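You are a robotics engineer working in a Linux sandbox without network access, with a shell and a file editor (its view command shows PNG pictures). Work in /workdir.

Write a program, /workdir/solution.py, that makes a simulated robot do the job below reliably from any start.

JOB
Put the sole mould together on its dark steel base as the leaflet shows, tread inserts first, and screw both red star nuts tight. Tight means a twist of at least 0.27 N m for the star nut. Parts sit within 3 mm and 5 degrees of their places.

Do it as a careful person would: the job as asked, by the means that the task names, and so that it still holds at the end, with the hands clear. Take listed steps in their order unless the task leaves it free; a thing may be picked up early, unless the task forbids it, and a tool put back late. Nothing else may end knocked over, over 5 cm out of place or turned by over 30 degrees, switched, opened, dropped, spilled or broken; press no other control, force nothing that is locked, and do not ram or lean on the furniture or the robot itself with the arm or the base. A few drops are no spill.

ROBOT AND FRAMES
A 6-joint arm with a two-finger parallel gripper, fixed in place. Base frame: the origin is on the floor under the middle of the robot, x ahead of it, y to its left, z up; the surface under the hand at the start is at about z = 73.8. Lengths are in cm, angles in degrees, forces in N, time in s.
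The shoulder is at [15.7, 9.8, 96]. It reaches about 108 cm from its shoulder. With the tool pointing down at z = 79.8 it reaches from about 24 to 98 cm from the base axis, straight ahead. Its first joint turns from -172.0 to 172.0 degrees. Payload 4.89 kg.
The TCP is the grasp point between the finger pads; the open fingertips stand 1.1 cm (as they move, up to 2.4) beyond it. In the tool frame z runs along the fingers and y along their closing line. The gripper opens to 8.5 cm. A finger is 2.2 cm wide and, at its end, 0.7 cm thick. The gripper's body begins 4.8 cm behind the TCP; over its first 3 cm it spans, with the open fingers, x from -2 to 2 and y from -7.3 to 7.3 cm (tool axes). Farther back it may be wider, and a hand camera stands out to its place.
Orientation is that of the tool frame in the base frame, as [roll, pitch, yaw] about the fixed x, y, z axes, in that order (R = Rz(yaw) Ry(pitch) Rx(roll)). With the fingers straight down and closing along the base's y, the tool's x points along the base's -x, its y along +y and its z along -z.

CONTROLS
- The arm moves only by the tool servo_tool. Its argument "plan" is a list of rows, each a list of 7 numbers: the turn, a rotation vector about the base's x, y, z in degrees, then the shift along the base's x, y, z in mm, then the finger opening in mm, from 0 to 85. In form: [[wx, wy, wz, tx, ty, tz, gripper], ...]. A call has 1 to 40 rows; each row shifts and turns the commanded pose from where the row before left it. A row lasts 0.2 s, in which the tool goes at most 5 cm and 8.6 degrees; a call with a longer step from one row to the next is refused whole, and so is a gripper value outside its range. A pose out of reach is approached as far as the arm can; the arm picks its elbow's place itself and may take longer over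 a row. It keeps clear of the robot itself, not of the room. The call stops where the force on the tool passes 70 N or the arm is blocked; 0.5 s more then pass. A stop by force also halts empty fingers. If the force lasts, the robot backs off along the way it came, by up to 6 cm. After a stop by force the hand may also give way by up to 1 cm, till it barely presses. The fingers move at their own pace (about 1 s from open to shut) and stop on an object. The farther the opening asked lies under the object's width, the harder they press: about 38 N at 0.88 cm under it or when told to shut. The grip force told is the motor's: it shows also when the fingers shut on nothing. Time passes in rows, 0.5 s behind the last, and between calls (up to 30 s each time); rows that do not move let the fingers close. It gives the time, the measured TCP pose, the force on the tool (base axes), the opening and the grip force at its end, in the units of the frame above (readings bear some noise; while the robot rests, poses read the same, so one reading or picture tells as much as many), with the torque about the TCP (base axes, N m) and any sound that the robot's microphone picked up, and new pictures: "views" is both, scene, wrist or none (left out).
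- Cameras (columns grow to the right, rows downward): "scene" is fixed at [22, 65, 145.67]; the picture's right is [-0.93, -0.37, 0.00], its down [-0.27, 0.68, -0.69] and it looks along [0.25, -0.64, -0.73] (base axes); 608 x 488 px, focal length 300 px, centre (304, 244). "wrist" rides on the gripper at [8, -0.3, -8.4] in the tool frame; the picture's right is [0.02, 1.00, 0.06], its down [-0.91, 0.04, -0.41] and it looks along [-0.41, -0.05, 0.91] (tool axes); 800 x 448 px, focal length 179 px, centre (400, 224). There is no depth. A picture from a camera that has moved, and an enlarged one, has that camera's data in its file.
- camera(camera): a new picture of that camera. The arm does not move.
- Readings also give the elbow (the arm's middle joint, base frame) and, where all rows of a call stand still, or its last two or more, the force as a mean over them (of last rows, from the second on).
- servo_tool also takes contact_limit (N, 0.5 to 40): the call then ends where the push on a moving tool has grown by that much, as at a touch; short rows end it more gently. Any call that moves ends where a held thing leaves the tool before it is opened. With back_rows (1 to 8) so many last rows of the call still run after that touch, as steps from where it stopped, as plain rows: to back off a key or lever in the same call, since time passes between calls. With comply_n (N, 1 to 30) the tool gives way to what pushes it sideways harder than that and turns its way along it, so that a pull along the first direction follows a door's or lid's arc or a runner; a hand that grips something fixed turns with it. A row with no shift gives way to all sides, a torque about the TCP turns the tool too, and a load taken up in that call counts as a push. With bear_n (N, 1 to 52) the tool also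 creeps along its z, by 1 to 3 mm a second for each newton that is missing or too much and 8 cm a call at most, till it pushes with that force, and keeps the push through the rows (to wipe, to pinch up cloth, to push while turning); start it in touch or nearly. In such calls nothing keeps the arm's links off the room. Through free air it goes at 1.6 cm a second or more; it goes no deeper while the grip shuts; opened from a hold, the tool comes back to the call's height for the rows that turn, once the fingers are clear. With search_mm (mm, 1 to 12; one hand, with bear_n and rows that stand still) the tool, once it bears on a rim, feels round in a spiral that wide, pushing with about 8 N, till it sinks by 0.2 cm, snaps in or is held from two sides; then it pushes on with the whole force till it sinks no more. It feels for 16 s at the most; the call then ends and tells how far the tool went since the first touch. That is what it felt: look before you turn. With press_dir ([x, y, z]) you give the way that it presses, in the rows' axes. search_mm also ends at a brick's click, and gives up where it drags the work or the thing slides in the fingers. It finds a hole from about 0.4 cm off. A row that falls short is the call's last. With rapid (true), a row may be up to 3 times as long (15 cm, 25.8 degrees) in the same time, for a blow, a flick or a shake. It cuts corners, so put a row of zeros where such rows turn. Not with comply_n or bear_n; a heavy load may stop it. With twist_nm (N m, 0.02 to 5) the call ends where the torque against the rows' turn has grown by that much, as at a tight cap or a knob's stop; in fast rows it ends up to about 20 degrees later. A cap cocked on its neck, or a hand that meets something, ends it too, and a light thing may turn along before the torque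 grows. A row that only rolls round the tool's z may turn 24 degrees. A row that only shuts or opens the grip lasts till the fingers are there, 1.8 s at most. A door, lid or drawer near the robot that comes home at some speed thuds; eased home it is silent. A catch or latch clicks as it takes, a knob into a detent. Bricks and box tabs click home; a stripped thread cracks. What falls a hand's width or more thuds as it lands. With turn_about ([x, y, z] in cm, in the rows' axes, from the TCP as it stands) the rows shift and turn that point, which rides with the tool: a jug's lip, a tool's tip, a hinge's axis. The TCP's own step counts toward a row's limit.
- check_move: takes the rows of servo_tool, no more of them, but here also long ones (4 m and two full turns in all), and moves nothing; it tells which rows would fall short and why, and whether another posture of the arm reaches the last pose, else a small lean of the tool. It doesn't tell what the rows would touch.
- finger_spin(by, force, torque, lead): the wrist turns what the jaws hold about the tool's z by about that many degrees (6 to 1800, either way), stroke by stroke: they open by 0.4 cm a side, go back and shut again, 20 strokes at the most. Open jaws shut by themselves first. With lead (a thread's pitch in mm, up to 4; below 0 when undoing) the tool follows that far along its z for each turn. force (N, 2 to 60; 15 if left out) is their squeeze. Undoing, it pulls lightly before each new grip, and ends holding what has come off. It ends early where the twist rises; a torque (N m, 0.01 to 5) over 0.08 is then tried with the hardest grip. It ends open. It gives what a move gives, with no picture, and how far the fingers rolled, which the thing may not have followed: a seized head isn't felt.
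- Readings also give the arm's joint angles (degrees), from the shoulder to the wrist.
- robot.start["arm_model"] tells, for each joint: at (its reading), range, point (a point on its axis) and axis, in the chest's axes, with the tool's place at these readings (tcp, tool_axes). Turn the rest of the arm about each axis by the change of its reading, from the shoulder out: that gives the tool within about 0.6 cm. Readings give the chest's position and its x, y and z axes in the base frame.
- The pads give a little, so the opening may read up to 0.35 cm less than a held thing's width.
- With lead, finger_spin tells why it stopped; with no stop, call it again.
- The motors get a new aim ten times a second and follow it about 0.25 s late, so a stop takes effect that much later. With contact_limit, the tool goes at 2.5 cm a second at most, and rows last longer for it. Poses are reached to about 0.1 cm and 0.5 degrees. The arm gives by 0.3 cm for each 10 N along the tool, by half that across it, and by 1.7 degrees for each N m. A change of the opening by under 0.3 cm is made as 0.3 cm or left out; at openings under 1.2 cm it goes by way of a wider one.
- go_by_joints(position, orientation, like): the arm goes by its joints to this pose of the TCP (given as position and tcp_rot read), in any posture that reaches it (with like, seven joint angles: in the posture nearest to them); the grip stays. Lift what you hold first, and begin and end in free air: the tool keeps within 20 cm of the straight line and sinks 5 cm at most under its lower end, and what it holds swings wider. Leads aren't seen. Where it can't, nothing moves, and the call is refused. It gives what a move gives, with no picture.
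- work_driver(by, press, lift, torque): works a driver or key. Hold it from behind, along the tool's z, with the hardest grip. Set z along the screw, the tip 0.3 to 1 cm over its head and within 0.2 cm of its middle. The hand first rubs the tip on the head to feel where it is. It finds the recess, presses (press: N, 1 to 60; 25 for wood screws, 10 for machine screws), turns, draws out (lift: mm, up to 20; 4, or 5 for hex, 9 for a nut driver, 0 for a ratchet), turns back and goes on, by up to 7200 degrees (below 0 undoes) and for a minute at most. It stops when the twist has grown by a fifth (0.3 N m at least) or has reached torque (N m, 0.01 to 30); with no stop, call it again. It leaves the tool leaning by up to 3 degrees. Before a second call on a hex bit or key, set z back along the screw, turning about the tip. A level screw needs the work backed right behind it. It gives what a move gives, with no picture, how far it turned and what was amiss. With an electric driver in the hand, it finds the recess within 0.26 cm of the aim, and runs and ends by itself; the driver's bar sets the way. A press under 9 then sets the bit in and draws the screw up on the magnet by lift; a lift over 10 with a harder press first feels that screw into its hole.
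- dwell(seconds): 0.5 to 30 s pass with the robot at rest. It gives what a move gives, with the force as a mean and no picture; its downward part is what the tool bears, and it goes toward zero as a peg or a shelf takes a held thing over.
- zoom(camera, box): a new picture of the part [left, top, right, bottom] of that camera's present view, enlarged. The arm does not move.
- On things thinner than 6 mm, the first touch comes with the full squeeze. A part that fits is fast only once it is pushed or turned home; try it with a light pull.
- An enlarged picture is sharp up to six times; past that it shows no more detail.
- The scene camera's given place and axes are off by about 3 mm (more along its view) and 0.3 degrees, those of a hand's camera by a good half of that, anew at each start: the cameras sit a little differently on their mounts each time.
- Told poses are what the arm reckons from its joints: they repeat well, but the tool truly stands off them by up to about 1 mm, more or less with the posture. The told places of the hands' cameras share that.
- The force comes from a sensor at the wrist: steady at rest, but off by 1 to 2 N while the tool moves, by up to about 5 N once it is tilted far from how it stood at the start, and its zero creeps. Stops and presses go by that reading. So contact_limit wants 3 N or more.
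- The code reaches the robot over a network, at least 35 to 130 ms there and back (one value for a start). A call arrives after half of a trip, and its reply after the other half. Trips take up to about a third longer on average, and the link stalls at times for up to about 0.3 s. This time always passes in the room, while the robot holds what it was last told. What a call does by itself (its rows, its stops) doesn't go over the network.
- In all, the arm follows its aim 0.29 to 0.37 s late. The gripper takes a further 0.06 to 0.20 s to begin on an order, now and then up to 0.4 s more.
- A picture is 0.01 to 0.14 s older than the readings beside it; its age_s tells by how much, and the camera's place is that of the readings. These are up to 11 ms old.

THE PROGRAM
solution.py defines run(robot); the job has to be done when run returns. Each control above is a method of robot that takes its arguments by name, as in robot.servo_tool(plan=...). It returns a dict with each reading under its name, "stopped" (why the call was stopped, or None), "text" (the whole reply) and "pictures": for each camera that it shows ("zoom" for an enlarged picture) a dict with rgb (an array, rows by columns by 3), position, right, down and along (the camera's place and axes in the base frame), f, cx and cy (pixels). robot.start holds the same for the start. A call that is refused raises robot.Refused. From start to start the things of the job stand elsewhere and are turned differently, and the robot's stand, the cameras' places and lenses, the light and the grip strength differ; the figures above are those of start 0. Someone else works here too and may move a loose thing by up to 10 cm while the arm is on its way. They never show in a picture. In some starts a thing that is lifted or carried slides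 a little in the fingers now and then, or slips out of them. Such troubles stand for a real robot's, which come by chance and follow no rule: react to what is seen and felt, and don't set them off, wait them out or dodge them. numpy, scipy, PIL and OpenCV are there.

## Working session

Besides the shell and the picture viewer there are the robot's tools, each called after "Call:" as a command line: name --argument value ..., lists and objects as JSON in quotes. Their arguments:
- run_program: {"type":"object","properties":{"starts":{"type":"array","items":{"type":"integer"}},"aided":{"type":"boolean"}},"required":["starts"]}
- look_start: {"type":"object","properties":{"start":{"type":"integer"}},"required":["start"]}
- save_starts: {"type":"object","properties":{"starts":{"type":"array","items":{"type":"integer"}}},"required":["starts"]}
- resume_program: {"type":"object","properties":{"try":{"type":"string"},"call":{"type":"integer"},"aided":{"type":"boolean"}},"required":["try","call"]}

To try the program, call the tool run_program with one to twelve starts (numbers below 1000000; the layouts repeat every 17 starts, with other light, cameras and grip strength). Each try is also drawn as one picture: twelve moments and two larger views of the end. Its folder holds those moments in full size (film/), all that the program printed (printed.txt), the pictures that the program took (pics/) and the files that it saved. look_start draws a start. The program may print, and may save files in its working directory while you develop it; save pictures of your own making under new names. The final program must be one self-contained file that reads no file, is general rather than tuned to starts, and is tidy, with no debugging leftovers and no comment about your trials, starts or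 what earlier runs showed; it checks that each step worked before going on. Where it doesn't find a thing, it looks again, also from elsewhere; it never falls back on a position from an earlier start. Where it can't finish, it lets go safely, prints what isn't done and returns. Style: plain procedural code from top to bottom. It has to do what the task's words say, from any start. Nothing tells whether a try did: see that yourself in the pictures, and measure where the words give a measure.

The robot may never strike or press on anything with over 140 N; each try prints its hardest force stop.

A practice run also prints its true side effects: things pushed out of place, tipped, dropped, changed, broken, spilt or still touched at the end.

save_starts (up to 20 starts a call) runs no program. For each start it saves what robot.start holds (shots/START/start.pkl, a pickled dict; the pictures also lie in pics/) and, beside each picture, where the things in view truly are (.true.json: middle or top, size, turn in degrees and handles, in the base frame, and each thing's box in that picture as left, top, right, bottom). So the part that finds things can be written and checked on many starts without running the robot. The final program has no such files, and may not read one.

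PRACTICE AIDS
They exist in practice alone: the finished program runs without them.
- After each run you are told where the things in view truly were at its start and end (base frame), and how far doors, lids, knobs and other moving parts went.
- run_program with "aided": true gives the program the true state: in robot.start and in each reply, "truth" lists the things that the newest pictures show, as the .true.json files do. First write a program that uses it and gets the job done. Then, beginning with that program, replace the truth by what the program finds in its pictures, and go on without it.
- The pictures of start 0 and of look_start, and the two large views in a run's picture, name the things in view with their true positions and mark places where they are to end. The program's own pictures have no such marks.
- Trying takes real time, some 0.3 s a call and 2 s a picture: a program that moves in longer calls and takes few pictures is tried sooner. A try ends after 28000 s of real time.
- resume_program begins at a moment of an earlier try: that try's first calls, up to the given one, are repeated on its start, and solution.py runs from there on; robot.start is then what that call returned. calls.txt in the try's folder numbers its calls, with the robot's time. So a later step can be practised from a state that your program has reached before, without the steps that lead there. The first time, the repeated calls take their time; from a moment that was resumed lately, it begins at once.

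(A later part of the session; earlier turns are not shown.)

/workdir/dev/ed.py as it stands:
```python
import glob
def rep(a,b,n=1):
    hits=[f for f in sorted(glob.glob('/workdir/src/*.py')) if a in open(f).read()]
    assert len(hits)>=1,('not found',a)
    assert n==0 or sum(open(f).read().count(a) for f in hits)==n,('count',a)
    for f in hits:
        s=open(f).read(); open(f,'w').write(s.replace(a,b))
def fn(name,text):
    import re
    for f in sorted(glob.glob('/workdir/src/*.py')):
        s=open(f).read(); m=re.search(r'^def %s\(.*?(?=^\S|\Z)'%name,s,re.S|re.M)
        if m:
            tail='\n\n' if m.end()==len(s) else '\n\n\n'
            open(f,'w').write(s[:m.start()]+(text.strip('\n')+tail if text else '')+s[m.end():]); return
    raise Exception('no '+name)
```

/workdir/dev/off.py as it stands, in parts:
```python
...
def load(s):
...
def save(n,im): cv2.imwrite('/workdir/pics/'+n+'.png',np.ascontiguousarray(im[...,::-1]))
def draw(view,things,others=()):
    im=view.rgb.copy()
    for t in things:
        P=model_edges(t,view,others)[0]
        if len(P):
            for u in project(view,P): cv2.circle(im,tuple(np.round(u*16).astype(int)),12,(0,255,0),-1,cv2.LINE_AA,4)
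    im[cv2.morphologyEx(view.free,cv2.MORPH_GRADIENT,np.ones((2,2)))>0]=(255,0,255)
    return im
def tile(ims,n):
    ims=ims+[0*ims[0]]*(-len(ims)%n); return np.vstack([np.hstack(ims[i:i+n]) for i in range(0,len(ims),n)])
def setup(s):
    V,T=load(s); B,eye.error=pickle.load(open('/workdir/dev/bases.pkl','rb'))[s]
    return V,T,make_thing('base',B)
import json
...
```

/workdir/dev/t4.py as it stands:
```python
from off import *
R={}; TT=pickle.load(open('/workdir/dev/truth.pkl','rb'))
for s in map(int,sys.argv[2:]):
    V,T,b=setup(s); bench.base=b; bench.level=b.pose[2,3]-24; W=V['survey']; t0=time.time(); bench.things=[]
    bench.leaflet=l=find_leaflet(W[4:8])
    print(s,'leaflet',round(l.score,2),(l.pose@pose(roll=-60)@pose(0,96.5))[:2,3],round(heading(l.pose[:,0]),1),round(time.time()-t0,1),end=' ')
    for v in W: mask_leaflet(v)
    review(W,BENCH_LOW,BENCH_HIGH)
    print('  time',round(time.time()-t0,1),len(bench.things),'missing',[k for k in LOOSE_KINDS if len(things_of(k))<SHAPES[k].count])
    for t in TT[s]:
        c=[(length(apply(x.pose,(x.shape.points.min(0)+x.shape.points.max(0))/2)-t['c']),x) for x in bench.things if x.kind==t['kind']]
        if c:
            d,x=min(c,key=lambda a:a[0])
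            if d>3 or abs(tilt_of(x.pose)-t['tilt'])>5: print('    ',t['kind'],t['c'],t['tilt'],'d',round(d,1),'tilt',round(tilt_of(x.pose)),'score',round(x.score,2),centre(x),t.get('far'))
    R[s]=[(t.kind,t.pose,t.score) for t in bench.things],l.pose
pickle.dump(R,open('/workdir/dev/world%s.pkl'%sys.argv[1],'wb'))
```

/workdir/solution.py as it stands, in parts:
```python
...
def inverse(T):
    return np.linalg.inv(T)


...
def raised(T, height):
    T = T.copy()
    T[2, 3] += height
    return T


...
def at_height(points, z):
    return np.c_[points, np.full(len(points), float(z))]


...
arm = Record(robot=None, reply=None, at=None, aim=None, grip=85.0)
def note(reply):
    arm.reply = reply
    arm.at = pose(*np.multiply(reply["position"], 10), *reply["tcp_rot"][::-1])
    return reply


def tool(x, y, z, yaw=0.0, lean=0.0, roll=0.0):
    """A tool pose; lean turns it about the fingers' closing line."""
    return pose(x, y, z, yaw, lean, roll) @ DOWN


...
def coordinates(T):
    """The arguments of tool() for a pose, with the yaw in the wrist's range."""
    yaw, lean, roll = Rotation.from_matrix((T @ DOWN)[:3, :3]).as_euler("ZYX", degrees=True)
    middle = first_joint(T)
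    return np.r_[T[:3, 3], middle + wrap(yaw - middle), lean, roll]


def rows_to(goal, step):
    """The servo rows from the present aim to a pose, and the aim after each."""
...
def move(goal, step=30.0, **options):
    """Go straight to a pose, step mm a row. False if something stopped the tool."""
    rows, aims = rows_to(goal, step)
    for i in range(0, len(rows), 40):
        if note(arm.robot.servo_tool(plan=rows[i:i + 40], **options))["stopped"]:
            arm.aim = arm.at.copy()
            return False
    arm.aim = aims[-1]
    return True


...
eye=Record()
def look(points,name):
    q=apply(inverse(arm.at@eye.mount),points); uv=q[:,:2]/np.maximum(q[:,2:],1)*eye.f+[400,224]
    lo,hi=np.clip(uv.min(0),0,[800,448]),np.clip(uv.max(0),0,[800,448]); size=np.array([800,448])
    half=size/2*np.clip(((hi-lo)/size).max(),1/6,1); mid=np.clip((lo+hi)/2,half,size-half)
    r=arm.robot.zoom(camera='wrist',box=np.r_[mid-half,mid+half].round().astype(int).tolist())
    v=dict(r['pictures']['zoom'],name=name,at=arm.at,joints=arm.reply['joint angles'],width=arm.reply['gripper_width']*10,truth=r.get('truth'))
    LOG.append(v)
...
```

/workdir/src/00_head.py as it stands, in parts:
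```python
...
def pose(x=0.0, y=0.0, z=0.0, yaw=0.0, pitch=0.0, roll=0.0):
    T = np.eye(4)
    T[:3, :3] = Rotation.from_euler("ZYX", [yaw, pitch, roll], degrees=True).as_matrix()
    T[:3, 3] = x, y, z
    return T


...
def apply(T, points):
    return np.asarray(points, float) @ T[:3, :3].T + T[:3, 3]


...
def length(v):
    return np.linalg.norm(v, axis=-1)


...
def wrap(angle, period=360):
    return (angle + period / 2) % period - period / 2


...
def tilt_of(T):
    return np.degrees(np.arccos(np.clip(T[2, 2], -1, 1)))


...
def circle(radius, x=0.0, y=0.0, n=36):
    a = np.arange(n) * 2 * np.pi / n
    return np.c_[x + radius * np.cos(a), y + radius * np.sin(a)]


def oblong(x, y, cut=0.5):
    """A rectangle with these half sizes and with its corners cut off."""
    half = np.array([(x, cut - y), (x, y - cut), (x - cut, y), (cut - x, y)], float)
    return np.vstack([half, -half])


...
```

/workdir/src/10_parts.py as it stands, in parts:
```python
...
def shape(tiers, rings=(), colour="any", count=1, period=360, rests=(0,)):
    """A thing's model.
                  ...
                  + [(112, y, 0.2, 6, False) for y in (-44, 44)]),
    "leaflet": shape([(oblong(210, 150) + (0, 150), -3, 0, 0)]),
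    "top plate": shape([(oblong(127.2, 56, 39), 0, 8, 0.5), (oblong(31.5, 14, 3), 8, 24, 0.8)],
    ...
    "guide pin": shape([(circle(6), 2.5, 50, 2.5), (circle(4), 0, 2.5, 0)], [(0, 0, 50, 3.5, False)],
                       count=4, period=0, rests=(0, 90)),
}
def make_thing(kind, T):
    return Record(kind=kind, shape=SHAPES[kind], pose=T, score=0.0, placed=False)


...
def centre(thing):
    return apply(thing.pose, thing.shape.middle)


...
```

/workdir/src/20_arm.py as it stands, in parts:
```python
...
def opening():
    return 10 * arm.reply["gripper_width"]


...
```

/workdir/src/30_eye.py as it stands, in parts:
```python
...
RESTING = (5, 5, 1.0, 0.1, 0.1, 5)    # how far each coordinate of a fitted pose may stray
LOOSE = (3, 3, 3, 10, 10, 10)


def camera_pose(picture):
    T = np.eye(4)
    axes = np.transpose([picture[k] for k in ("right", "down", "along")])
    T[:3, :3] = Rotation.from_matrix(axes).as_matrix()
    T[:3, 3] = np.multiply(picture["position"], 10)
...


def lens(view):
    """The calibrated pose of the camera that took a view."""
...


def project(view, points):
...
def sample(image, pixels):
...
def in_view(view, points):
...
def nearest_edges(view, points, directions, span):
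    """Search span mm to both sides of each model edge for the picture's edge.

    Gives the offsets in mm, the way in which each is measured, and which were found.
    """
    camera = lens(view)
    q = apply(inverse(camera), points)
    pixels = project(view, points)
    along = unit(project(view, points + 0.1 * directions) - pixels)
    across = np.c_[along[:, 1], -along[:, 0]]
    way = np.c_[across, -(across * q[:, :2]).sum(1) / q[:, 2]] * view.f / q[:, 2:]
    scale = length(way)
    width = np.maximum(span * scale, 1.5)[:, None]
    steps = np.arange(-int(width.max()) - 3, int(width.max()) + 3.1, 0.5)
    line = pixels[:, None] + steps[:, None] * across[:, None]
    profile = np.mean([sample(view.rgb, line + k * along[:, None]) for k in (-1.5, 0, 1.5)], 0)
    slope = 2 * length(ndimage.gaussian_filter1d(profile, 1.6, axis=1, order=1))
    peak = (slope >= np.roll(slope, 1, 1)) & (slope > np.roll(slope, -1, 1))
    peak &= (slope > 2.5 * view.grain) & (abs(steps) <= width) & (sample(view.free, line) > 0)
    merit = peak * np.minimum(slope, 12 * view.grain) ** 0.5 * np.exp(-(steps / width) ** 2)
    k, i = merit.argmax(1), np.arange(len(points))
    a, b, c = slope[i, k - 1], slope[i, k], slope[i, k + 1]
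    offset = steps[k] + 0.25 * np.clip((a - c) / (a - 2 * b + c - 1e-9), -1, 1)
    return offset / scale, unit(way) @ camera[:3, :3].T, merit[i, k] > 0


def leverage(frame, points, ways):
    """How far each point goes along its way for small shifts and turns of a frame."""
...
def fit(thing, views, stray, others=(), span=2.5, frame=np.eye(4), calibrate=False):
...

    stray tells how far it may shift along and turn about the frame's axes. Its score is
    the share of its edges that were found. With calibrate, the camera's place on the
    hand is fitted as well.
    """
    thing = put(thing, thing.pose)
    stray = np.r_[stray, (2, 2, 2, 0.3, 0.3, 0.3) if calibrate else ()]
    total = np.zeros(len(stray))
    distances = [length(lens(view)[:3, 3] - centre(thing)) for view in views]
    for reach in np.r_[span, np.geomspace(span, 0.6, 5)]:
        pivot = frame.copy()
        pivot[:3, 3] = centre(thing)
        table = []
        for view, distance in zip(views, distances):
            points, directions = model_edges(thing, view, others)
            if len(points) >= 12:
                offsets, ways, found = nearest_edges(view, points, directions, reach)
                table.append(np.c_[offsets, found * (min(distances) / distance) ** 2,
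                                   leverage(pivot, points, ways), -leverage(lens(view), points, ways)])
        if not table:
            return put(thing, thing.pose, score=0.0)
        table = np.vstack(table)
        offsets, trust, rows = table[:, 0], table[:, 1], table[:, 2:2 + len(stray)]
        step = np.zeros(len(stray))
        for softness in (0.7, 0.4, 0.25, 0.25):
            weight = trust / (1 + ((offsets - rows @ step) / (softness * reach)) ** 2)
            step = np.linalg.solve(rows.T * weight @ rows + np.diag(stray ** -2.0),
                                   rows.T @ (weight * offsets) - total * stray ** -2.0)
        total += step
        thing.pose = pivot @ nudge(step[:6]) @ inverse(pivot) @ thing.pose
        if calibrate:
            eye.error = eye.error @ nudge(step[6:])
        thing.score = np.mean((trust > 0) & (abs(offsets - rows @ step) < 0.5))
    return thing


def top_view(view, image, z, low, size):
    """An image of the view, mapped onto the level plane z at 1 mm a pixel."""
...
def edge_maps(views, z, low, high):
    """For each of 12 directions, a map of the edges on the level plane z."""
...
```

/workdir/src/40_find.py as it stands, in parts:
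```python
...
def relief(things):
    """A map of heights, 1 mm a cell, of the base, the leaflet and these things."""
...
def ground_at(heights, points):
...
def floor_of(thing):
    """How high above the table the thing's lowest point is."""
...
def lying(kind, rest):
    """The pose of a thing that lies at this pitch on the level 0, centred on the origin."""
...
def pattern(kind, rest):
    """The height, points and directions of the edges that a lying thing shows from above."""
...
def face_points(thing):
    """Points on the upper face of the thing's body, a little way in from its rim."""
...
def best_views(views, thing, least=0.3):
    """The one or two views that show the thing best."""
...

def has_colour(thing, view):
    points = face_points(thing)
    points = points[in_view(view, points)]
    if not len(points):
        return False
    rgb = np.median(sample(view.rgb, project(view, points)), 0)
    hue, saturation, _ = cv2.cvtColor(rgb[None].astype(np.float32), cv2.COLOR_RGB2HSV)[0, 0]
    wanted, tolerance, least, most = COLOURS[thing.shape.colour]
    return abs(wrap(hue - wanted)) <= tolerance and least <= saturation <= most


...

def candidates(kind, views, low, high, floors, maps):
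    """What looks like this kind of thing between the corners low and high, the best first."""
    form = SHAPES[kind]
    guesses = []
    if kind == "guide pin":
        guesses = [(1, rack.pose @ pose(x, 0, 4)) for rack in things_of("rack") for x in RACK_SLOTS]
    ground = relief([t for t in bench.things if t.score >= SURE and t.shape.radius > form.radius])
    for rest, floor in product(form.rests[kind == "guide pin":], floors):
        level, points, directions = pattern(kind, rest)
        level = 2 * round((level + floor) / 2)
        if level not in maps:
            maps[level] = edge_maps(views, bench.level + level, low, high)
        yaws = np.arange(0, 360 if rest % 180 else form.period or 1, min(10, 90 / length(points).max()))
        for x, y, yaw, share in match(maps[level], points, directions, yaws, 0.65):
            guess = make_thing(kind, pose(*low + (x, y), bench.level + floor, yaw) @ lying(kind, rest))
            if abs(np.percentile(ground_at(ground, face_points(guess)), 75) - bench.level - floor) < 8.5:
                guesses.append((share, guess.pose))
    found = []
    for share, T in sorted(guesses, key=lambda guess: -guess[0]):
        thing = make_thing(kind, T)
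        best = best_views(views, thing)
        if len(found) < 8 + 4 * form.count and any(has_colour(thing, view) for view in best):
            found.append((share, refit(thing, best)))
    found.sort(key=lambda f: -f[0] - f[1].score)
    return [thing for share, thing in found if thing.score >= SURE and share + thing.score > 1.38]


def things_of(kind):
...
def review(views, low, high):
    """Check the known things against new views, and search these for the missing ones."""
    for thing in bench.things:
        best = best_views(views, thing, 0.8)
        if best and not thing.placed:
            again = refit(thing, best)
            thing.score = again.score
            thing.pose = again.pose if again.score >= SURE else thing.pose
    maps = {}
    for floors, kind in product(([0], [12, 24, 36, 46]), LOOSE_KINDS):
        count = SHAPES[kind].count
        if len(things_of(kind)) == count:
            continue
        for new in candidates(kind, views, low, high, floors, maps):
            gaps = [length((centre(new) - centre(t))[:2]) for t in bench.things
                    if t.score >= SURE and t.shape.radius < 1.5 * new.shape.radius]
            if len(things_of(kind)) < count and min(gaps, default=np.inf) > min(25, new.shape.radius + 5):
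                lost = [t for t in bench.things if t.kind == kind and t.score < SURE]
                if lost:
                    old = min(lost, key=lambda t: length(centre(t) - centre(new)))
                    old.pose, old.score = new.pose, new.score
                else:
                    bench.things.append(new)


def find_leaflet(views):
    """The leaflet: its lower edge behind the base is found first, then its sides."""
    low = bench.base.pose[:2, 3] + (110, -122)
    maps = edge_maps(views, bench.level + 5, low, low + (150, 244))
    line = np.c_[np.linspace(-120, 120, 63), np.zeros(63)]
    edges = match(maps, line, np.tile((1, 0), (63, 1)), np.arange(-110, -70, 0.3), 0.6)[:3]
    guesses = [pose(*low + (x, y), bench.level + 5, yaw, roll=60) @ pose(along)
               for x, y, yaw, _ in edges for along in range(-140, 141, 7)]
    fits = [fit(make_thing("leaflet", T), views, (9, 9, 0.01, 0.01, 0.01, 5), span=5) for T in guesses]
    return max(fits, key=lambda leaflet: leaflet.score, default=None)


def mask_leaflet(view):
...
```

View /workdir/pics/a.png

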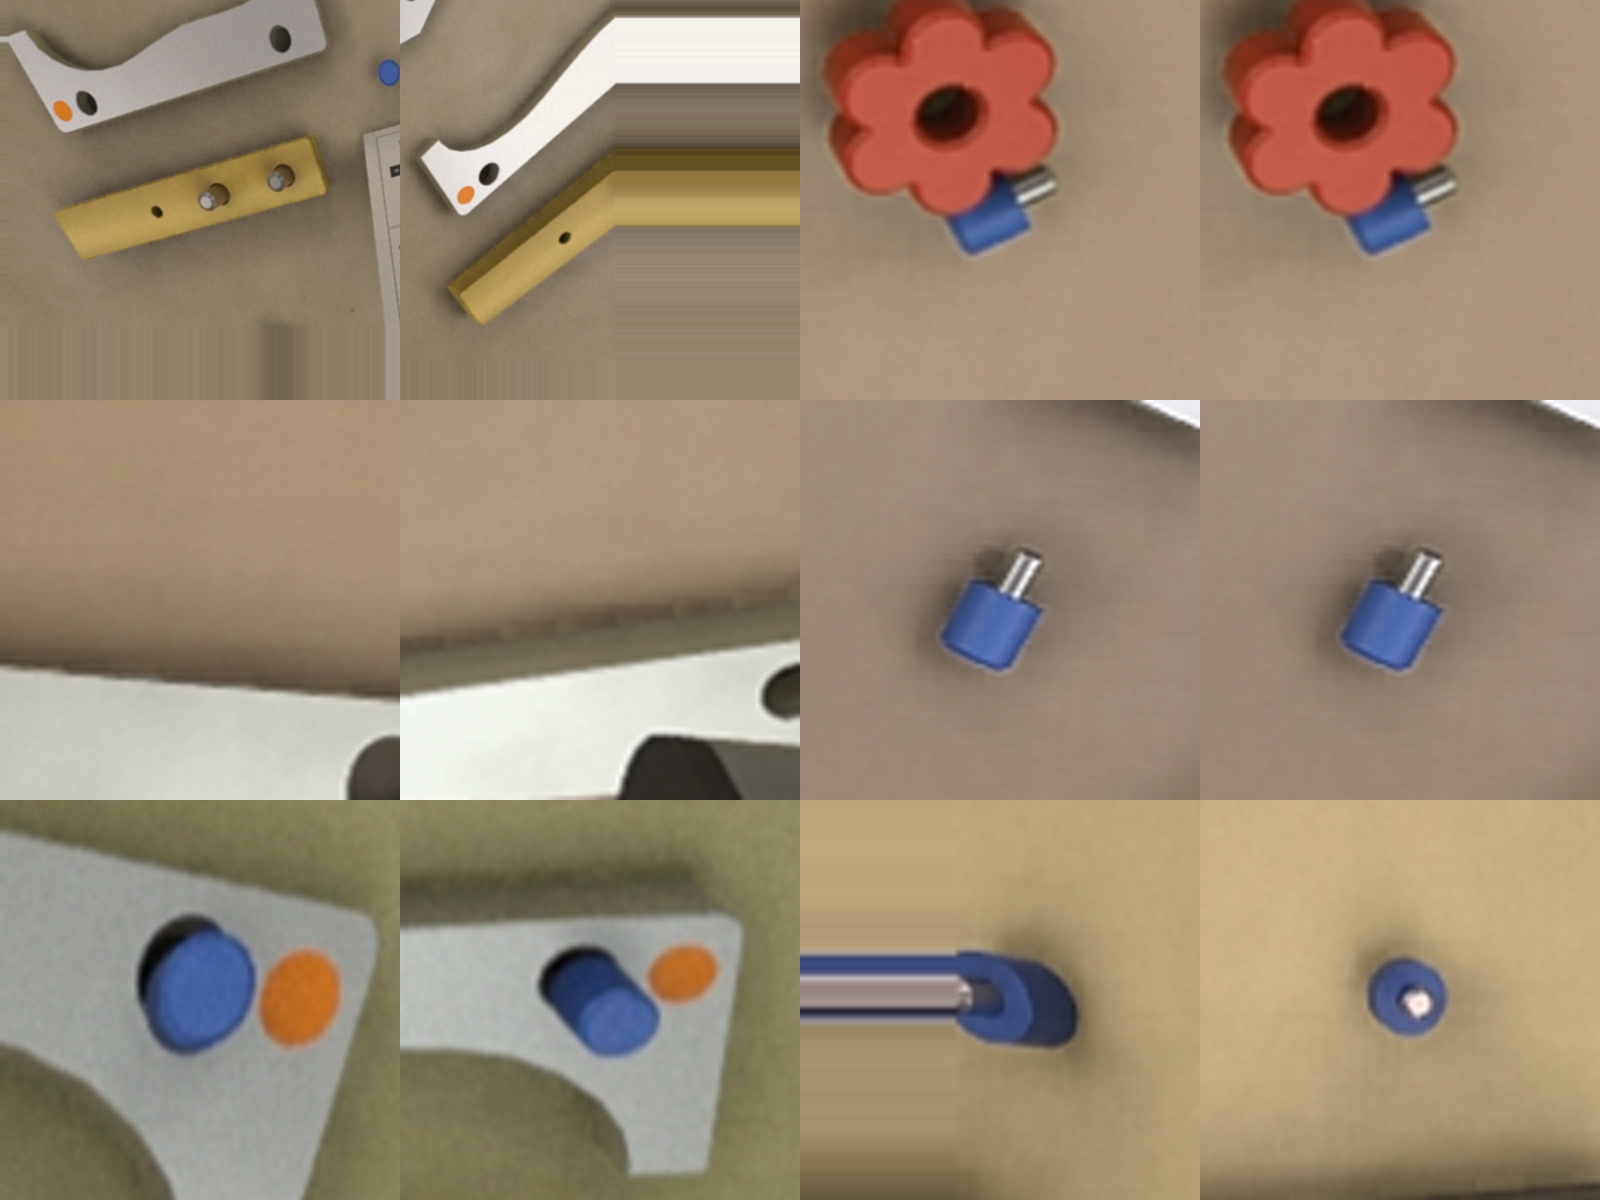

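```bash
cd /workdir && cat > dev/t6.py <<'E'
from off import *
ims=[]
for s,f in ((7,'a'),(9,'b')):
    V,T,b=setup(s); L=pickle.load(open(f'/workdir/dev/world{f}.pkl','rb'))[s][1]
    X,Y=np.meshgrid(np.arange(-220,220,.5),np.arange(310,-10,-.5)); P=apply(L,np.c_[X.ravel(),Y.ravel(),0*X.ravel()])
    out=np.zeros((*X.shape,3),np.uint8)
    for v in V['survey'][4:8]:
        u=project(v,P).reshape(*X.shape,2); m=sample(v.free,u)==255; out[m]=sample(v.rgb,u)[m]
    ims.append(out)
save('a',tile(ims,2))
E
python dev/t6.py
```

```text
(no output)
```

View /workdir/pics/a.png

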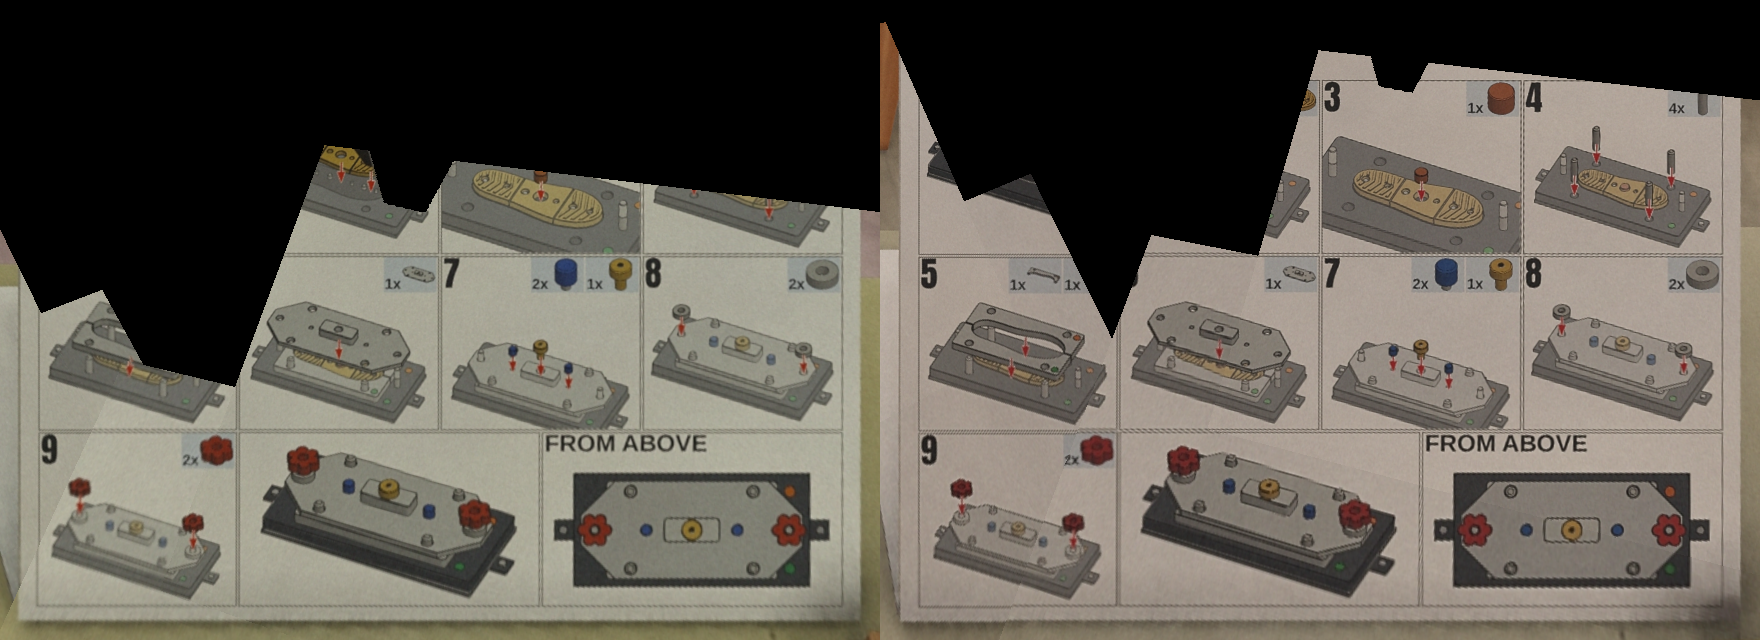

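```bash
cd /workdir/dev && python - <<'E'
from ed import *
rep('''shape([(oblong(210, 150) + (0, 150), -3, 0, 0)]),''','''shape([(oblong(210, 150) + (0, 150), -3, 0, 0),
                      (oblong(200.5, 43.5) + (0, 51.2), 0, 0.1, 0),
                      (oblong(59, 28.2) + (126, 45.3), 0, 0.1, 0)]),''')
rep("for along in range(-140, 141, 7)]","for along in range(-140, 141, 8)]")
rep("(9, 9, 0.01, 0.01, 0.01, 5), span=5)","(9, 9, 0.01, 0.01, 0.01, 5), span=7)")
fn('edge_maps','''
def coloured(rgb, colour):
    """Which pixels have this colour."""
    hue, saturation, _ = cv2.split(cv2.cvtColor(rgb.astype(np.float32), cv2.COLOR_RGB2HSV))
    wanted, tolerance, least, most = COLOURS[colour]
    return (abs(wrap(hue - wanted)) <= tolerance) & (saturation >= least) & (saturation <= most)


def make_plan(views, z, low, high):
    """The views merged on the level plane z: its colours, and its edges in 12 directions."""
    size = tuple((high - low).astype(int).tolist())
    x, y = np.meshgrid(*(np.arange(n, dtype=np.float32) for n in size), sparse=True)
    nearest = np.full(size[::-1], np.inf, np.float32)
    field = np.zeros(size[::-1], np.complex64)
    plan = Record(low=low, rgb=np.zeros((*size[::-1], 3), np.uint8), edges={})
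    for view in views:
        foot = (lens(view)[:3, 3] - np.r_[low, z]).astype(np.float32)
        distance = (x - foot[0]) ** 2 + (y - foot[1]) ** 2 + foot[2] ** 2
        take = (cv2.erode(top_view(view, view.free, z, low, size), None) == 255) & (distance < nearest)
        smooth = cv2.GaussianBlur(view.rgb, (0, 0), max(0.8, 0.5 * view.f / foot[2]))
        flat = top_view(view, smooth, z, low, size)
        slope = cv2.Sobel(flat, cv2.CV_32F, 1, 0)[take] + 1j * cv2.Sobel(flat, cv2.CV_32F, 0, 1)[take]
        field[take] = (slope ** 2).sum(1) / (8 * view.grain) ** 2
        nearest[take], plan.rgb[take] = distance[take], flat[take]
    strength = np.clip(np.sqrt(abs(field)) - 1.5, 0, 4.4)
    field /= abs(field) + 1e-6
    for k in range(12):
        agreement = np.clip(3 * (field * complex(np.exp(-2j * np.pi * k / 12))).real - 1.7, 0, 1)
        edges = np.pad(cv2.dilate((strength * agreement + 0.5).astype(np.uint8), np.ones((2, 2))), MARGIN)
        for i, j in product((0, 1), (0, 1)):
            plan.edges[k, i, j] = edges[i::2, j::2].copy()
    return plan
''')
fn('match','''
def match(plan, points, directions, yaws, colour="any"):
    """Where a flat pattern of up to 63 edge points fits the plan: (x, y, yaw, share found)."""
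    points = points @ (1, 1j)
    normals = np.angle(directions @ (1j, -1), deg=True)
    allowed = cv2.dilate(coloured(plan.rgb[1::2, 1::2], colour).astype(np.uint8), None, iterations=5)
    rows, columns = allowed.shape
    best, best_yaw = np.zeros_like(allowed), np.zeros(allowed.shape)
    for yaw in yaws:
        total = np.zeros_like(best)
        turned = np.round(points * np.exp(1j * np.radians(yaw))) + MARGIN * (1 + 1j)
        for p, k in zip(turned, np.round((normals + yaw) / 15).astype(int) % 12):
            (top, i), (left, j) = divmod(int(p.imag), 2), divmod(int(p.real), 2)
            total += plan.edges[k, i, j][top:top + rows, left:left + columns]
        best_yaw[total > best] = yaw
        np.maximum(best, total, out=best)
    shares = best * allowed / np.float32(4 * len(points))
    places = []
    while len(places) < 60 and shares.max() > 0.6:
        row, column = np.unravel_index(shares.argmax(), shares.shape)
        places.append((*plan.low + (2 * column - 0.5, 2 * row - 0.5), best_yaw[row, column], shares.max()))
        cv2.circle(shares, (int(column), int(row)), 2, 0, -1)
    return places
''')
rep("LOOSE = (3, 3, 3, 10, 10, 10)","LOOSE = (3, 3, 3, 10, 10, 10)\nMARGIN = 160                          # room round a plan for the largest pattern")
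fn('has_colour','''
def has_colour(thing, view):
    points = face_points(thing)
    points = points[in_view(view, points)]
    return len(points) > 0 and coloured(sample(view.rgb, project(view, points)), thing.shape.colour).mean() > 0.4
''')
fn('refit','''
def neighbours(thing):
    """The other things that might hide some of this one."""
    gaps = [(length(centre(t) - centre(thing)), t) for t in bench.things if t.score >= SURE]
    return [t for gap, t in gaps
            if gap < t.shape.radius + thing.shape.radius + 20 and (t.kind != thing.kind or gap > 12)]


def refit(thing, views):
    """The loose thing, fitted anew to the views; its score is 0 if its colour is wrong."""
    if not any(has_colour(thing, view) for view in views):
        return put(thing, thing.pose, score=0.0)
    flat = abs(floor_of(thing)) < 2.5 or thing.kind == "guide pin"
    return fit(thing, views, RESTING if flat else LOOSE, neighbours(thing))


def guesses_by_edges(kind, scan, floors):
    form = SHAPES[kind]
    ground = relief([t for t in bench.things if t.score >= SURE and t.shape.radius > form.radius])
    guesses = []
    for rest, floor in product(form.rests, floors):
        level, points, directions = pattern(kind, rest)
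        level = 2 * round((level + floor) / 2)
        if level not in scan.plans:
            scan.plans[level] = make_plan(scan.views, bench.level + level, scan.low, scan.high)
        yaws = np.arange(0, 360 if rest % 180 else form.period or 1, min(10, 90 / length(points).max()))
        for x, y, yaw, share in match(scan.plans[level], points, directions, yaws, form.colour):
            guess = make_thing(kind, pose(x, y, bench.level + floor, yaw) @ lying(kind, rest))
            under = np.percentile(ground_at(ground, face_points(guess)), 75 if floor else 25)
            if abs(under - bench.level - floor) < 8:
                guesses.append((share, guess.pose))
    return sorted(guesses, key=lambda guess: -guess[0])[:6 + 4 * form.count]


def guesses_by_blue(scan):
    """The ways in which a vent pin could lie at each small blue patch."""
    size = tuple((scan.high - scan.low).astype(int).tolist())
    ground = cv2.dilate(relief([t for t in bench.things if t.shape.radius > 10]), np.ones((11, 11)))
    spots = []
    for view in scan.views:
        blue = coloured(cv2.GaussianBlur(view.rgb, (0, 0), 1.5), "blue") * view.free
        blue = (top_view(view, blue, bench.level + 14, scan.low, size) > 127).astype(np.uint8)
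        for area, (x, y) in zip(*cv2.connectedComponentsWithStats(blue)[2:]):
            if 50 < area[4] < 500 and cv2.getRectSubPix(blue, (70, 70), (x, y)).sum() < 800:
                spot = np.r_[scan.low + (x, y), bench.level + 14]
                spots.append((spot, lens(view)[:3, 3] - spot))
    spots.sort(key=lambda s: length(s[1]))
    attitudes = [(0, 0), (180, 0)] + [(90, yaw) for yaw in range(0, 360, 30)]
    guesses = []
    for i, (spot, ray) in enumerate(spots):
        if all(length(spot - other) > 12 for other, _ in spots[:i]):
            top = ground_at(ground, spot[None])[0] - bench.level
            ways = [(0, *a) for a in attitudes]
            if top > 5:
                ways += [(top - 8, 0, 0)] + [(top, *a) for a in attitudes]
            for floor, rest, yaw in ways:
                T = pose(0, 0, bench.level + floor, yaw) @ lying("vent pin", rest)
                rise = centre(make_thing("vent pin", T))[2] - spot[2]
                guesses.append((1, pose(*(spot + ray * rise / ray[2])[:2]) @ T))
    return guesses
''')
fn('candidates','''
def candidates(kind, scan, floors):
    """What looks like this kind of thing, lying at one of these heights; the best first."""
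    if kind == "vent pin":
        guesses = guesses_by_blue(scan)
    else:
        guesses = guesses_by_edges(kind, scan, floors)
    if kind == "guide pin":
        guesses = [(share - 0.2, T) for share, T in guesses]
        guesses += [(1, rack.pose @ pose(x, 0, 4)) for rack in things_of("rack") for x in RACK_SLOTS]
    found = []
    for share, T in guesses:
        thing = make_thing(kind, T)
        thing = refit(thing, best_views(scan.views, thing))
        merit = share + thing.score - 0.05 * max(0, abs(thing.pose[2, 3] - T[2, 3]) - 1.5)
        if thing.score >= SURE and merit > 1.38:
            found.append((merit, thing))
    return [thing for _, thing in sorted(found, key=lambda f: -f[0])]
''')
rep("    maps = {}\n    for floors","    scan = Record(views=views, low=low, high=high, plans={})\n    for floors")
rep("candidates(kind, views, low, high, floors, maps):","candidates(kind, scan, floors):")
rep("count=4, period=0, rests=(0, 90))","count=4, period=0, rests=(90,))")
rep("maps = edge_maps(views, bench.level + 5","plan = make_plan(views, bench.level + 5")
rep("match(maps, line, np.tile((1, 0), (63, 1)), np.arange(-110, -70, 0.3), 0.6)[:3]","match(plan, line, np.tile((1, 0), (63, 1)), np.arange(-110, -70, 0.3))[:40]\n    edges = [e for i, e in enumerate(edges) if all(abs(e[0] - other[0]) > 5 for other in edges[:i])]")
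rep("pose(*low + (x, y), bench.level + 5, yaw, roll=60)","pose(x, y, bench.level + 5, yaw, roll=60)")
E
cd ..; 
(python dev/t4.py a 0 1 2 3 4 5 6 7 8 > /tmp/a.txt &  python dev/t4.py b 9 10 11 12 13 14 15 16 > /tmp/b.txt; wait; cat /tmp/a.txt /tmp/b.txt)
```

```text
0 leaflet 0.8 [903.67 -12.04] -98.1 3.2   time 15.2 20 missing []
1 leaflet 0.56 [877.01 -82.66] -91.4 1.6   time 14.4 20 missing []
2 leaflet 0.71 [ 865.1  -192.17] -90.5 3.2   time 15.3 20 missing []
3 leaflet 0.79 [871.77  12.42] -94.3 4.9   time 17.7 20 missing []
4 leaflet 0.76 [ 908.62 -157.41] -96.9 3.3   time 16.8 20 missing []
5 leaflet 0.7 [954.77 -26.12] -88.2 3.2   time 16.0 20 missing []
6 leaflet 0.62 [945.76  88.95] -87.1 3.5   time 22.8 19 missing ['star nut']
     size slug [751. 270. 756.] 0 d 523.3 tilt 0 score 0.53 [ 519.62 -199.32  756.4 ] None
     guide pin [757. 474. 779.] 0 d 3.1 tilt 0 score 0.71 [756.2  475.6  777.77] None
7 leaflet 0.69 [ 928.11 -144.65] -88.7 3.0   time 17.4 20 missing []
8 leaflet 0.75 [873.38  64.86] -89.0 3.7   time 16.3 20 missing []
9 leaflet 0.8 [ 857.39 -104.48] -90.3 4.7   time 16.6 20 missing []
10 leaflet 0.68 [975.15  57.62] -87.2 3.1   time 15.7 20 missing []
11 leaflet 0.83 [834.2  121.81] -85.6 3.3   time 15.7 20 missing []
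12 leaflet 0.82 [959.98 -92.74] -97.4 3.2   time 16.1 19 missing ['vent pin']
     vent pin [ 597. -281.  740.] 0 d 422.5 tilt 0 score 0.85 [833.72  68.93 744.51] None
13 leaflet 0.72 [897.37 -58.  ] -87.2 3.3   time 17.1 20 missing []
14 leaflet 0.75 [915.89  14.96] -87.7 3.6   time 17.4 20 missing []
     vent pin [493.  85. 749.] 180 d 1.6 tilt 0 score 0.81 [491.86  84.93 754.11] None
15 leaflet 0.82 [933.34 -87.01] -90.1 5.1   time 17.9 20 missing []
     vent pin [629. 174. 750.] 90 d 4.1 tilt 90 score 0.48 [632.98 172.06 750.29] None
     vent pin [705. 182. 750.] 90 d 76.4 tilt 90 score 0.48 [632.98 172.06 750.29] 1
16 leaflet 0.73 [844.02 -23.81] -91.4 4.6   time 26.1 18 missing ['rack', 'guide pin']
     guide pin [ 750. -291.  763.] 0 d 491.6 tilt 0 score 0.56 [709.53 198.88 765.02] None
     guide pin [ 749. -340.  763.] 0 d 540.3 tilt 0 score 0.56 [709.53 198.88 765.02] None
     size slug [737. 225. 741.] 0 d 3.6 tilt 0 score 0.46 [739.79 227.24 740.29] None
```

```bash
cd /workdir && cat >> dev/off.py <<'E'
def world(s):
    V,T,b=setup(s); bench.base=b; bench.level=b.pose[2,3]-24
    th,L=pickle.load(open('/workdir/dev/world%s.pkl'%'ab'[s>8],'rb'))[s]; bench.leaflet=make_thing('leaflet',L)
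    bench.things=[put(make_thing(k,p),p,score=sc) for k,p,sc in th]
    return [mask_leaflet(v) for v in V['survey']]
def crop(v,things,p,n,out=400):
    u=project(v,np.array([p],float))[0]; k=out/n
    w=Record(**vars(v)); M=np.array([[k,0,out/2-k*u[0]],[0,k,out/2-k*u[1]]]); w.rgb=cv2.warpAffine(v.rgb,M,(out,out),flags=cv2.INTER_CUBIC); w.free=cv2.warpAffine(v.free,M,(out,out)); w.f=v.f*k; w.centre=v.centre*k+M[:,2]
    return draw(w,things)
E
cat > dev/t6.py <<'E'
from off import *
ims=[]
for s,k,p in ((6,'size slug',(751,270,756)),(6,'size slug',(520,-199,756)),(12,'vent pin',(597,-281,740)),(16,'rack',(749,-365,740)),(16,'size slug',(737,225,741))):
    W=world(s); bench.things=[t for t in bench.things if t.kind!=k]
    r=130 if k=='rack' else 40
    scan=Record(views=W,low=np.array(p[:2])-r,high=np.array(p[:2])+r,plans={})
    G=guesses_by_blue(scan) if k=='vent pin' else guesses_by_edges(k,scan,[0])
    F=[(sh,refit(make_thing(k,T),best_views(W,make_thing(k,T)))) for sh,T in G[:5]]
    print(s,k,[(round(float(sh),2),round(float(f.score),2),round(tilt_of(f.pose)),centre(f).round().tolist()) for sh,f in F])
    t=F[0][1] if F else make_thing(k,pose(*p[:2],bench.level))
    for v in (best_views(W,t)*2)[:2]: ims.append(crop(v,[t],p,r*2.5)); print(cv2.cvtColor(np.median(sample(v.rgb,project(v,face_points(t))),0)[None].astype('f'),cv2.COLOR_RGB2HSV),v.grain)
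W=world(6); pl=make_plan(W,bench.level+10,BENCH_LOW,BENCH_HIGH); ims+=list(np.hsplit(cv2.resize(pl.rgb.transpose(1,0,2),(800,400)),2))
save('a',tile(ims,4))
E
python dev/t6.py
```

```text
6 size slug [(1.0, 0.54, 0, [751.0, 270.0, 756.0]), (0.79, 0.3, 0, [749.0, 263.0, 756.0]), (0.77, 0.34, 90, [753.0, 271.0, 758.0]), (0.69, 0.37, 0, [746.0, 267.0, 756.0]), (0.69, 0.44, 0, [753.0, 272.0, 756.0])]
[[[ 23.51   0.59 246.5 ]]] 0.7681896686553955
[[[ 21.01   0.6  229.  ]]] 0.706930935382843
6 size slug [(0.96, 0.5, 0, [519.0, -199.0, 756.0]), (0.72, 0.0, 0, [516.0, -202.0, 756.0]), (0.61, 0.42, 90, [523.0, -202.0, 758.0])]
[[[23.79  0.34 85.  ]]] 0.706930935382843
[[[21.49  0.35 96.5 ]]] 0.6521148681640625
12 vent pin [(1.0, 0.28, 0, [599.0, -282.0, 744.0]), (1.0, 0.33, 180, [599.0, -284.0, 737.0]), (1.0, 0.3, 90, [597.0, -284.0, 738.0]), (1.0, 0.29, 90, [598.0, -284.0, 737.0]), (1.0, 0.3, 90, [597.0, -284.0, 738.0])]
[[[219.64   0.39 143.  ]]] 0.8726588487625122
[[[217.76   0.53 134.5 ]]] 0.9828227758407593
16 rack [(1.0, 0.38, 0, [749.0, -365.0, 748.0]), (0.83, 0.33, 0, [749.0, -360.0, 748.0]), (0.82, 0.33, 0, [749.0, -377.0, 748.0]), (0.79, 0.31, 0, [749.0, -374.0, 748.0]), (0.79, 0.31, 0, [747.0, -371.0, 747.0])]
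[[[ 42.91   0.55 163.5 ]]] 1.0744762420654297
[[[ 42.53   0.55 166.  ]]] 0.9979277849197388
16 size slug [(1.0, 0.46, 0, [740.0, 227.0, 740.0]), (0.77, 0.52, 90, [732.0, 226.0, 742.0]), (0.75, 0.46, 0, [740.0, 227.0, 740.0]), (0.72, 0.31, 90, [736.0, 222.0, 742.0]), (0.64, 0.52, 0, [734.0, 226.0, 740.0])]
[[[ 25.34   0.69 214.  ]]] 1.0917339324951172
[[[ 25.34   0.69 214.  ]]] 1.0917339324951172
```

View /workdir/pics/a.png

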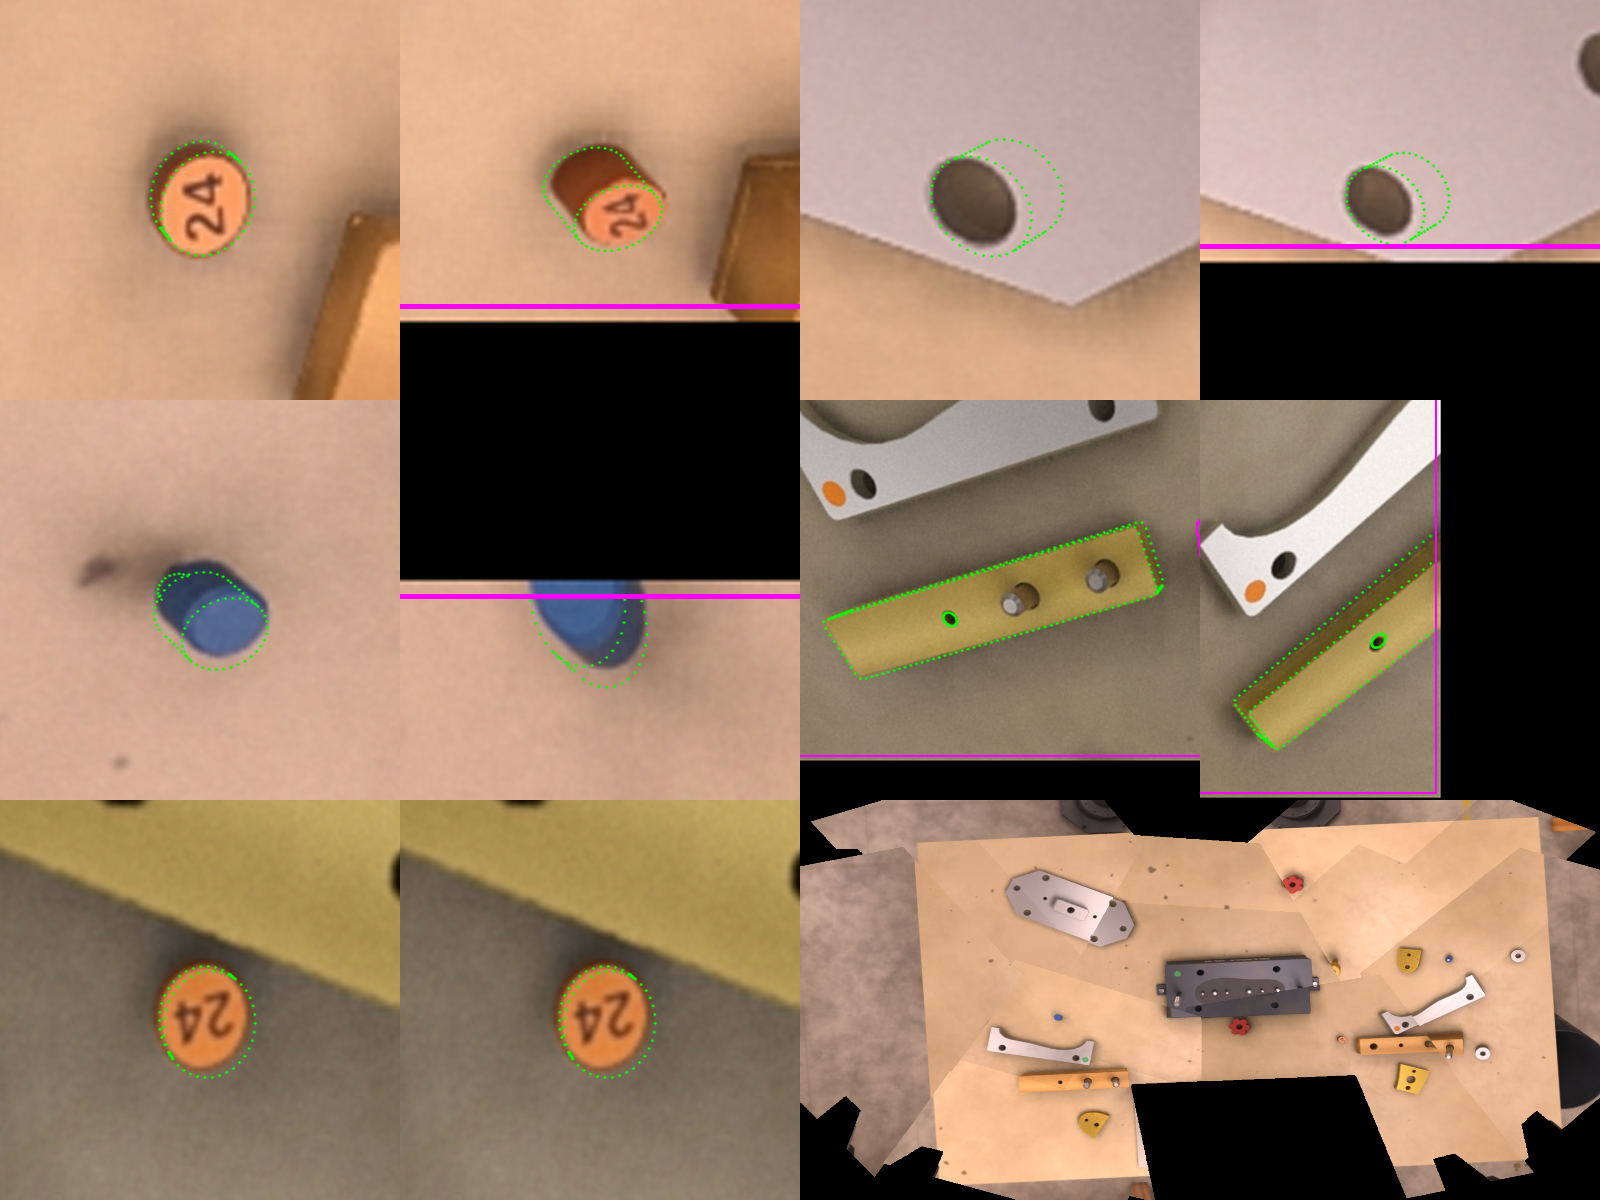

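```bash
cd /workdir/dev && python - <<'E'
from ed import *
rep('''    distances = [length(lens(view)[:3, 3] - centre(thing)) for view in views]
''','''    slacks = [max(1, length(lens(view)[:3, 3] - centre(thing)) / 230) for view in views]
''')
rep('''        for view, distance in zip(views, distances):''','''        for view, slack in zip(views, slacks):''')
rep('''nearest_edges(view, points, directions, reach)
                table.append(np.c_[offsets, found * (min(distances) / distance) ** 2,
                                   leverage(pivot, points, ways), -leverage(lens(view), points, ways)])''','''nearest_edges(view, points, directions, reach * slack)
                table.append(np.c_[offsets, found, leverage(pivot, points, ways),
                                   -leverage(lens(view), points, ways)] / slack)''')
rep("offsets, trust, rows = table[:, 0], table[:, 1], table","offsets, found, rows = table[:, 0], table[:, 1] > 0, table")
rep("weight = trust /","weight = found /")
rep("np.mean((trust > 0) & (","np.mean(found & (")
rep("np.minimum(slope, 12 * view.grain)","np.minimum(slope, 30 * view.grain)")
rep("for t in bench.things if t.score >= SURE]\n    return [t for gap","for t in [bench.base, *bench.things] if t.score >= SURE]\n    return [t for gap")
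rep("bench.level - floor) < 8:","bench.level - floor) < 6.5:")
rep("    rows, aims = rows_to(goal, step)\n","    rows, aims = rows_to(goal, step)\n    rows += [[0, 0, 0, 0, 0, 0, arm.grip]] * 3\n")
E
cd ..; sed -i "s/return V,T,make_thing('base',B)/return V,T,put(make_thing('base',B),B,score=1)/" dev/off.py
(python dev/t4.py a 0 1 2 3 4 5 6 7 8 > /tmp/a.txt &  python dev/t4.py b 9 10 11 12 13 14 15 16 > /tmp/b.txt; wait; cat /tmp/a.txt /tmp/b.txt)
cat src/*.py > solution.py; cat >> solution.py <<'E'
import pickle
def run(robot):
    arm.robot=robot; note(robot.start); arm.aim=arm.at.copy()
    w=robot.start['pictures']['wrist']; eye.mount=inverse(arm.at)@camera_pose(w); eye.f=w['f']; eye.size=np.array([800,448])
    B=np.array([642.4,-35.7,762]); L=[]
    for yaw,lean,z in [(0,0,300),(120,0,150),(40,0,150),(-10,-25,130),(-10,20,150),(-60,0,150),(-150,0,150)]:
        move(tool(*(B+[0,0,z]),yaw,lean)); L.append(vars(look(at_height(oblong(90,170),0)+B)))
    pickle.dump(L,open('log.pkl','wb'))
    arm.grip=14.
    for lean in (0,10,20,30,45,-20,-45):
        move(tool(400,130,800,0,lean)); z=738+24*np.cos(np.radians(lean))+11*abs(np.sin(np.radians(lean)))
        move(tool(400,130,z+3,0,lean),10); f0=arm.reply['contact_force'][2]
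        move(tool(400,130,z-10,0,lean),.4,contact_limit=5)
        move(raised(arm.aim,-1),.5); f=arm.reply['contact_force'][2]-f0
        print(lean,round(z,1),arm.at[2,3],f,round(arm.at[2,3]-z,2),opening(),coordinates(arm.at).round(1))
        move(raised(arm.aim,40))
E
```

```text
0 leaflet 0.93 [903.5  -11.91] -98.0 4.2   time 17.5 20 missing []
1 leaflet 0.89 [877.76 -82.69] -90.8 1.9   time 15.0 20 missing []
2 leaflet 0.83 [ 865.12 -192.3 ] -90.5 3.7   time 16.3 20 missing []
3 leaflet 0.9 [872.3   12.57] -94.1 5.8   time 19.2 20 missing []
     vent pin [ 663. -477.  755.] 90 d 814.3 tilt 90 score 1.0 [1028.37  254.78  755.56] None
4 leaflet 0.9 [ 908.67 -157.53] -96.9 4.1   time 19.4 20 missing []
     heel insert [710. 351. 745.] 0 d 0.6 tilt 180 score 0.98 [713.1  350.17 745.03] None
5 leaflet 0.94 [954.77 -26.19] -88.1 4.0   time 17.0 20 missing []
     heel insert [493. 441. 735.] 0 d 2.0 tilt 180 score 0.98 [492.09 437.95 735.46] None
6 leaflet 0.84 [945.05  88.23] -87.5 3.7   time 18.0 20 missing []
     heel insert [568. 396. 754.] 0 d 2.3 tilt 180 score 0.82 [567.27 395.38 754.57] None
7 leaflet 0.92 [ 928.09 -144.81] -88.6 3.9   time 17.6 20 missing []
8 leaflet 0.93 [873.38  64.86] -89.0 4.2   time 15.8 20 missing []
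9 leaflet 0.92 [ 858.31 -104.93] -90.6 5.8   time 19.8 20 missing []
     heel insert [690. -29. 742.] 0 d 2.2 tilt 180 score 0.98 [691.2  -25.56 741.02] None
10 leaflet 0.94 [975.19  57.64] -87.2 3.9   time 17.4 20 missing []
11 leaflet 0.94 [834.21 121.85] -85.6 3.7   time 16.1 20 missing []
12 leaflet 0.97 [959.99 -92.74] -97.4 3.8   time 16.8 20 missing []
13 leaflet 0.89 [897.35 -57.97] -87.2 4.2   time 18.5 20 missing []
14 leaflet 0.92 [916.02  14.88] -87.8 4.0   time 17.6 20 missing []
     heel insert [729.  14. 743.] 0 d 2.1 tilt 180 score 0.98 [725.73  14.87 743.67] None
     vent pin [493.  85. 749.] 180 d 1.6 tilt 0 score 0.96 [491.86  84.93 754.12] None
15 leaflet 0.99 [933.32 -87.02] -90.1 5.7   time 20.0 20 missing []
     vent pin [705. 182. 750.] 90 d 76.8 tilt 90 score 0.87 [630.74 170.04 750.71] 1
16 leaflet 0.92 [844.02 -23.81] -91.3 5.9   time 19.5 20 missing []
     size slug [737. 225. 741.] 0 d 3.3 tilt 0 score 0.73 [739.61 226.95 740.29] None
```

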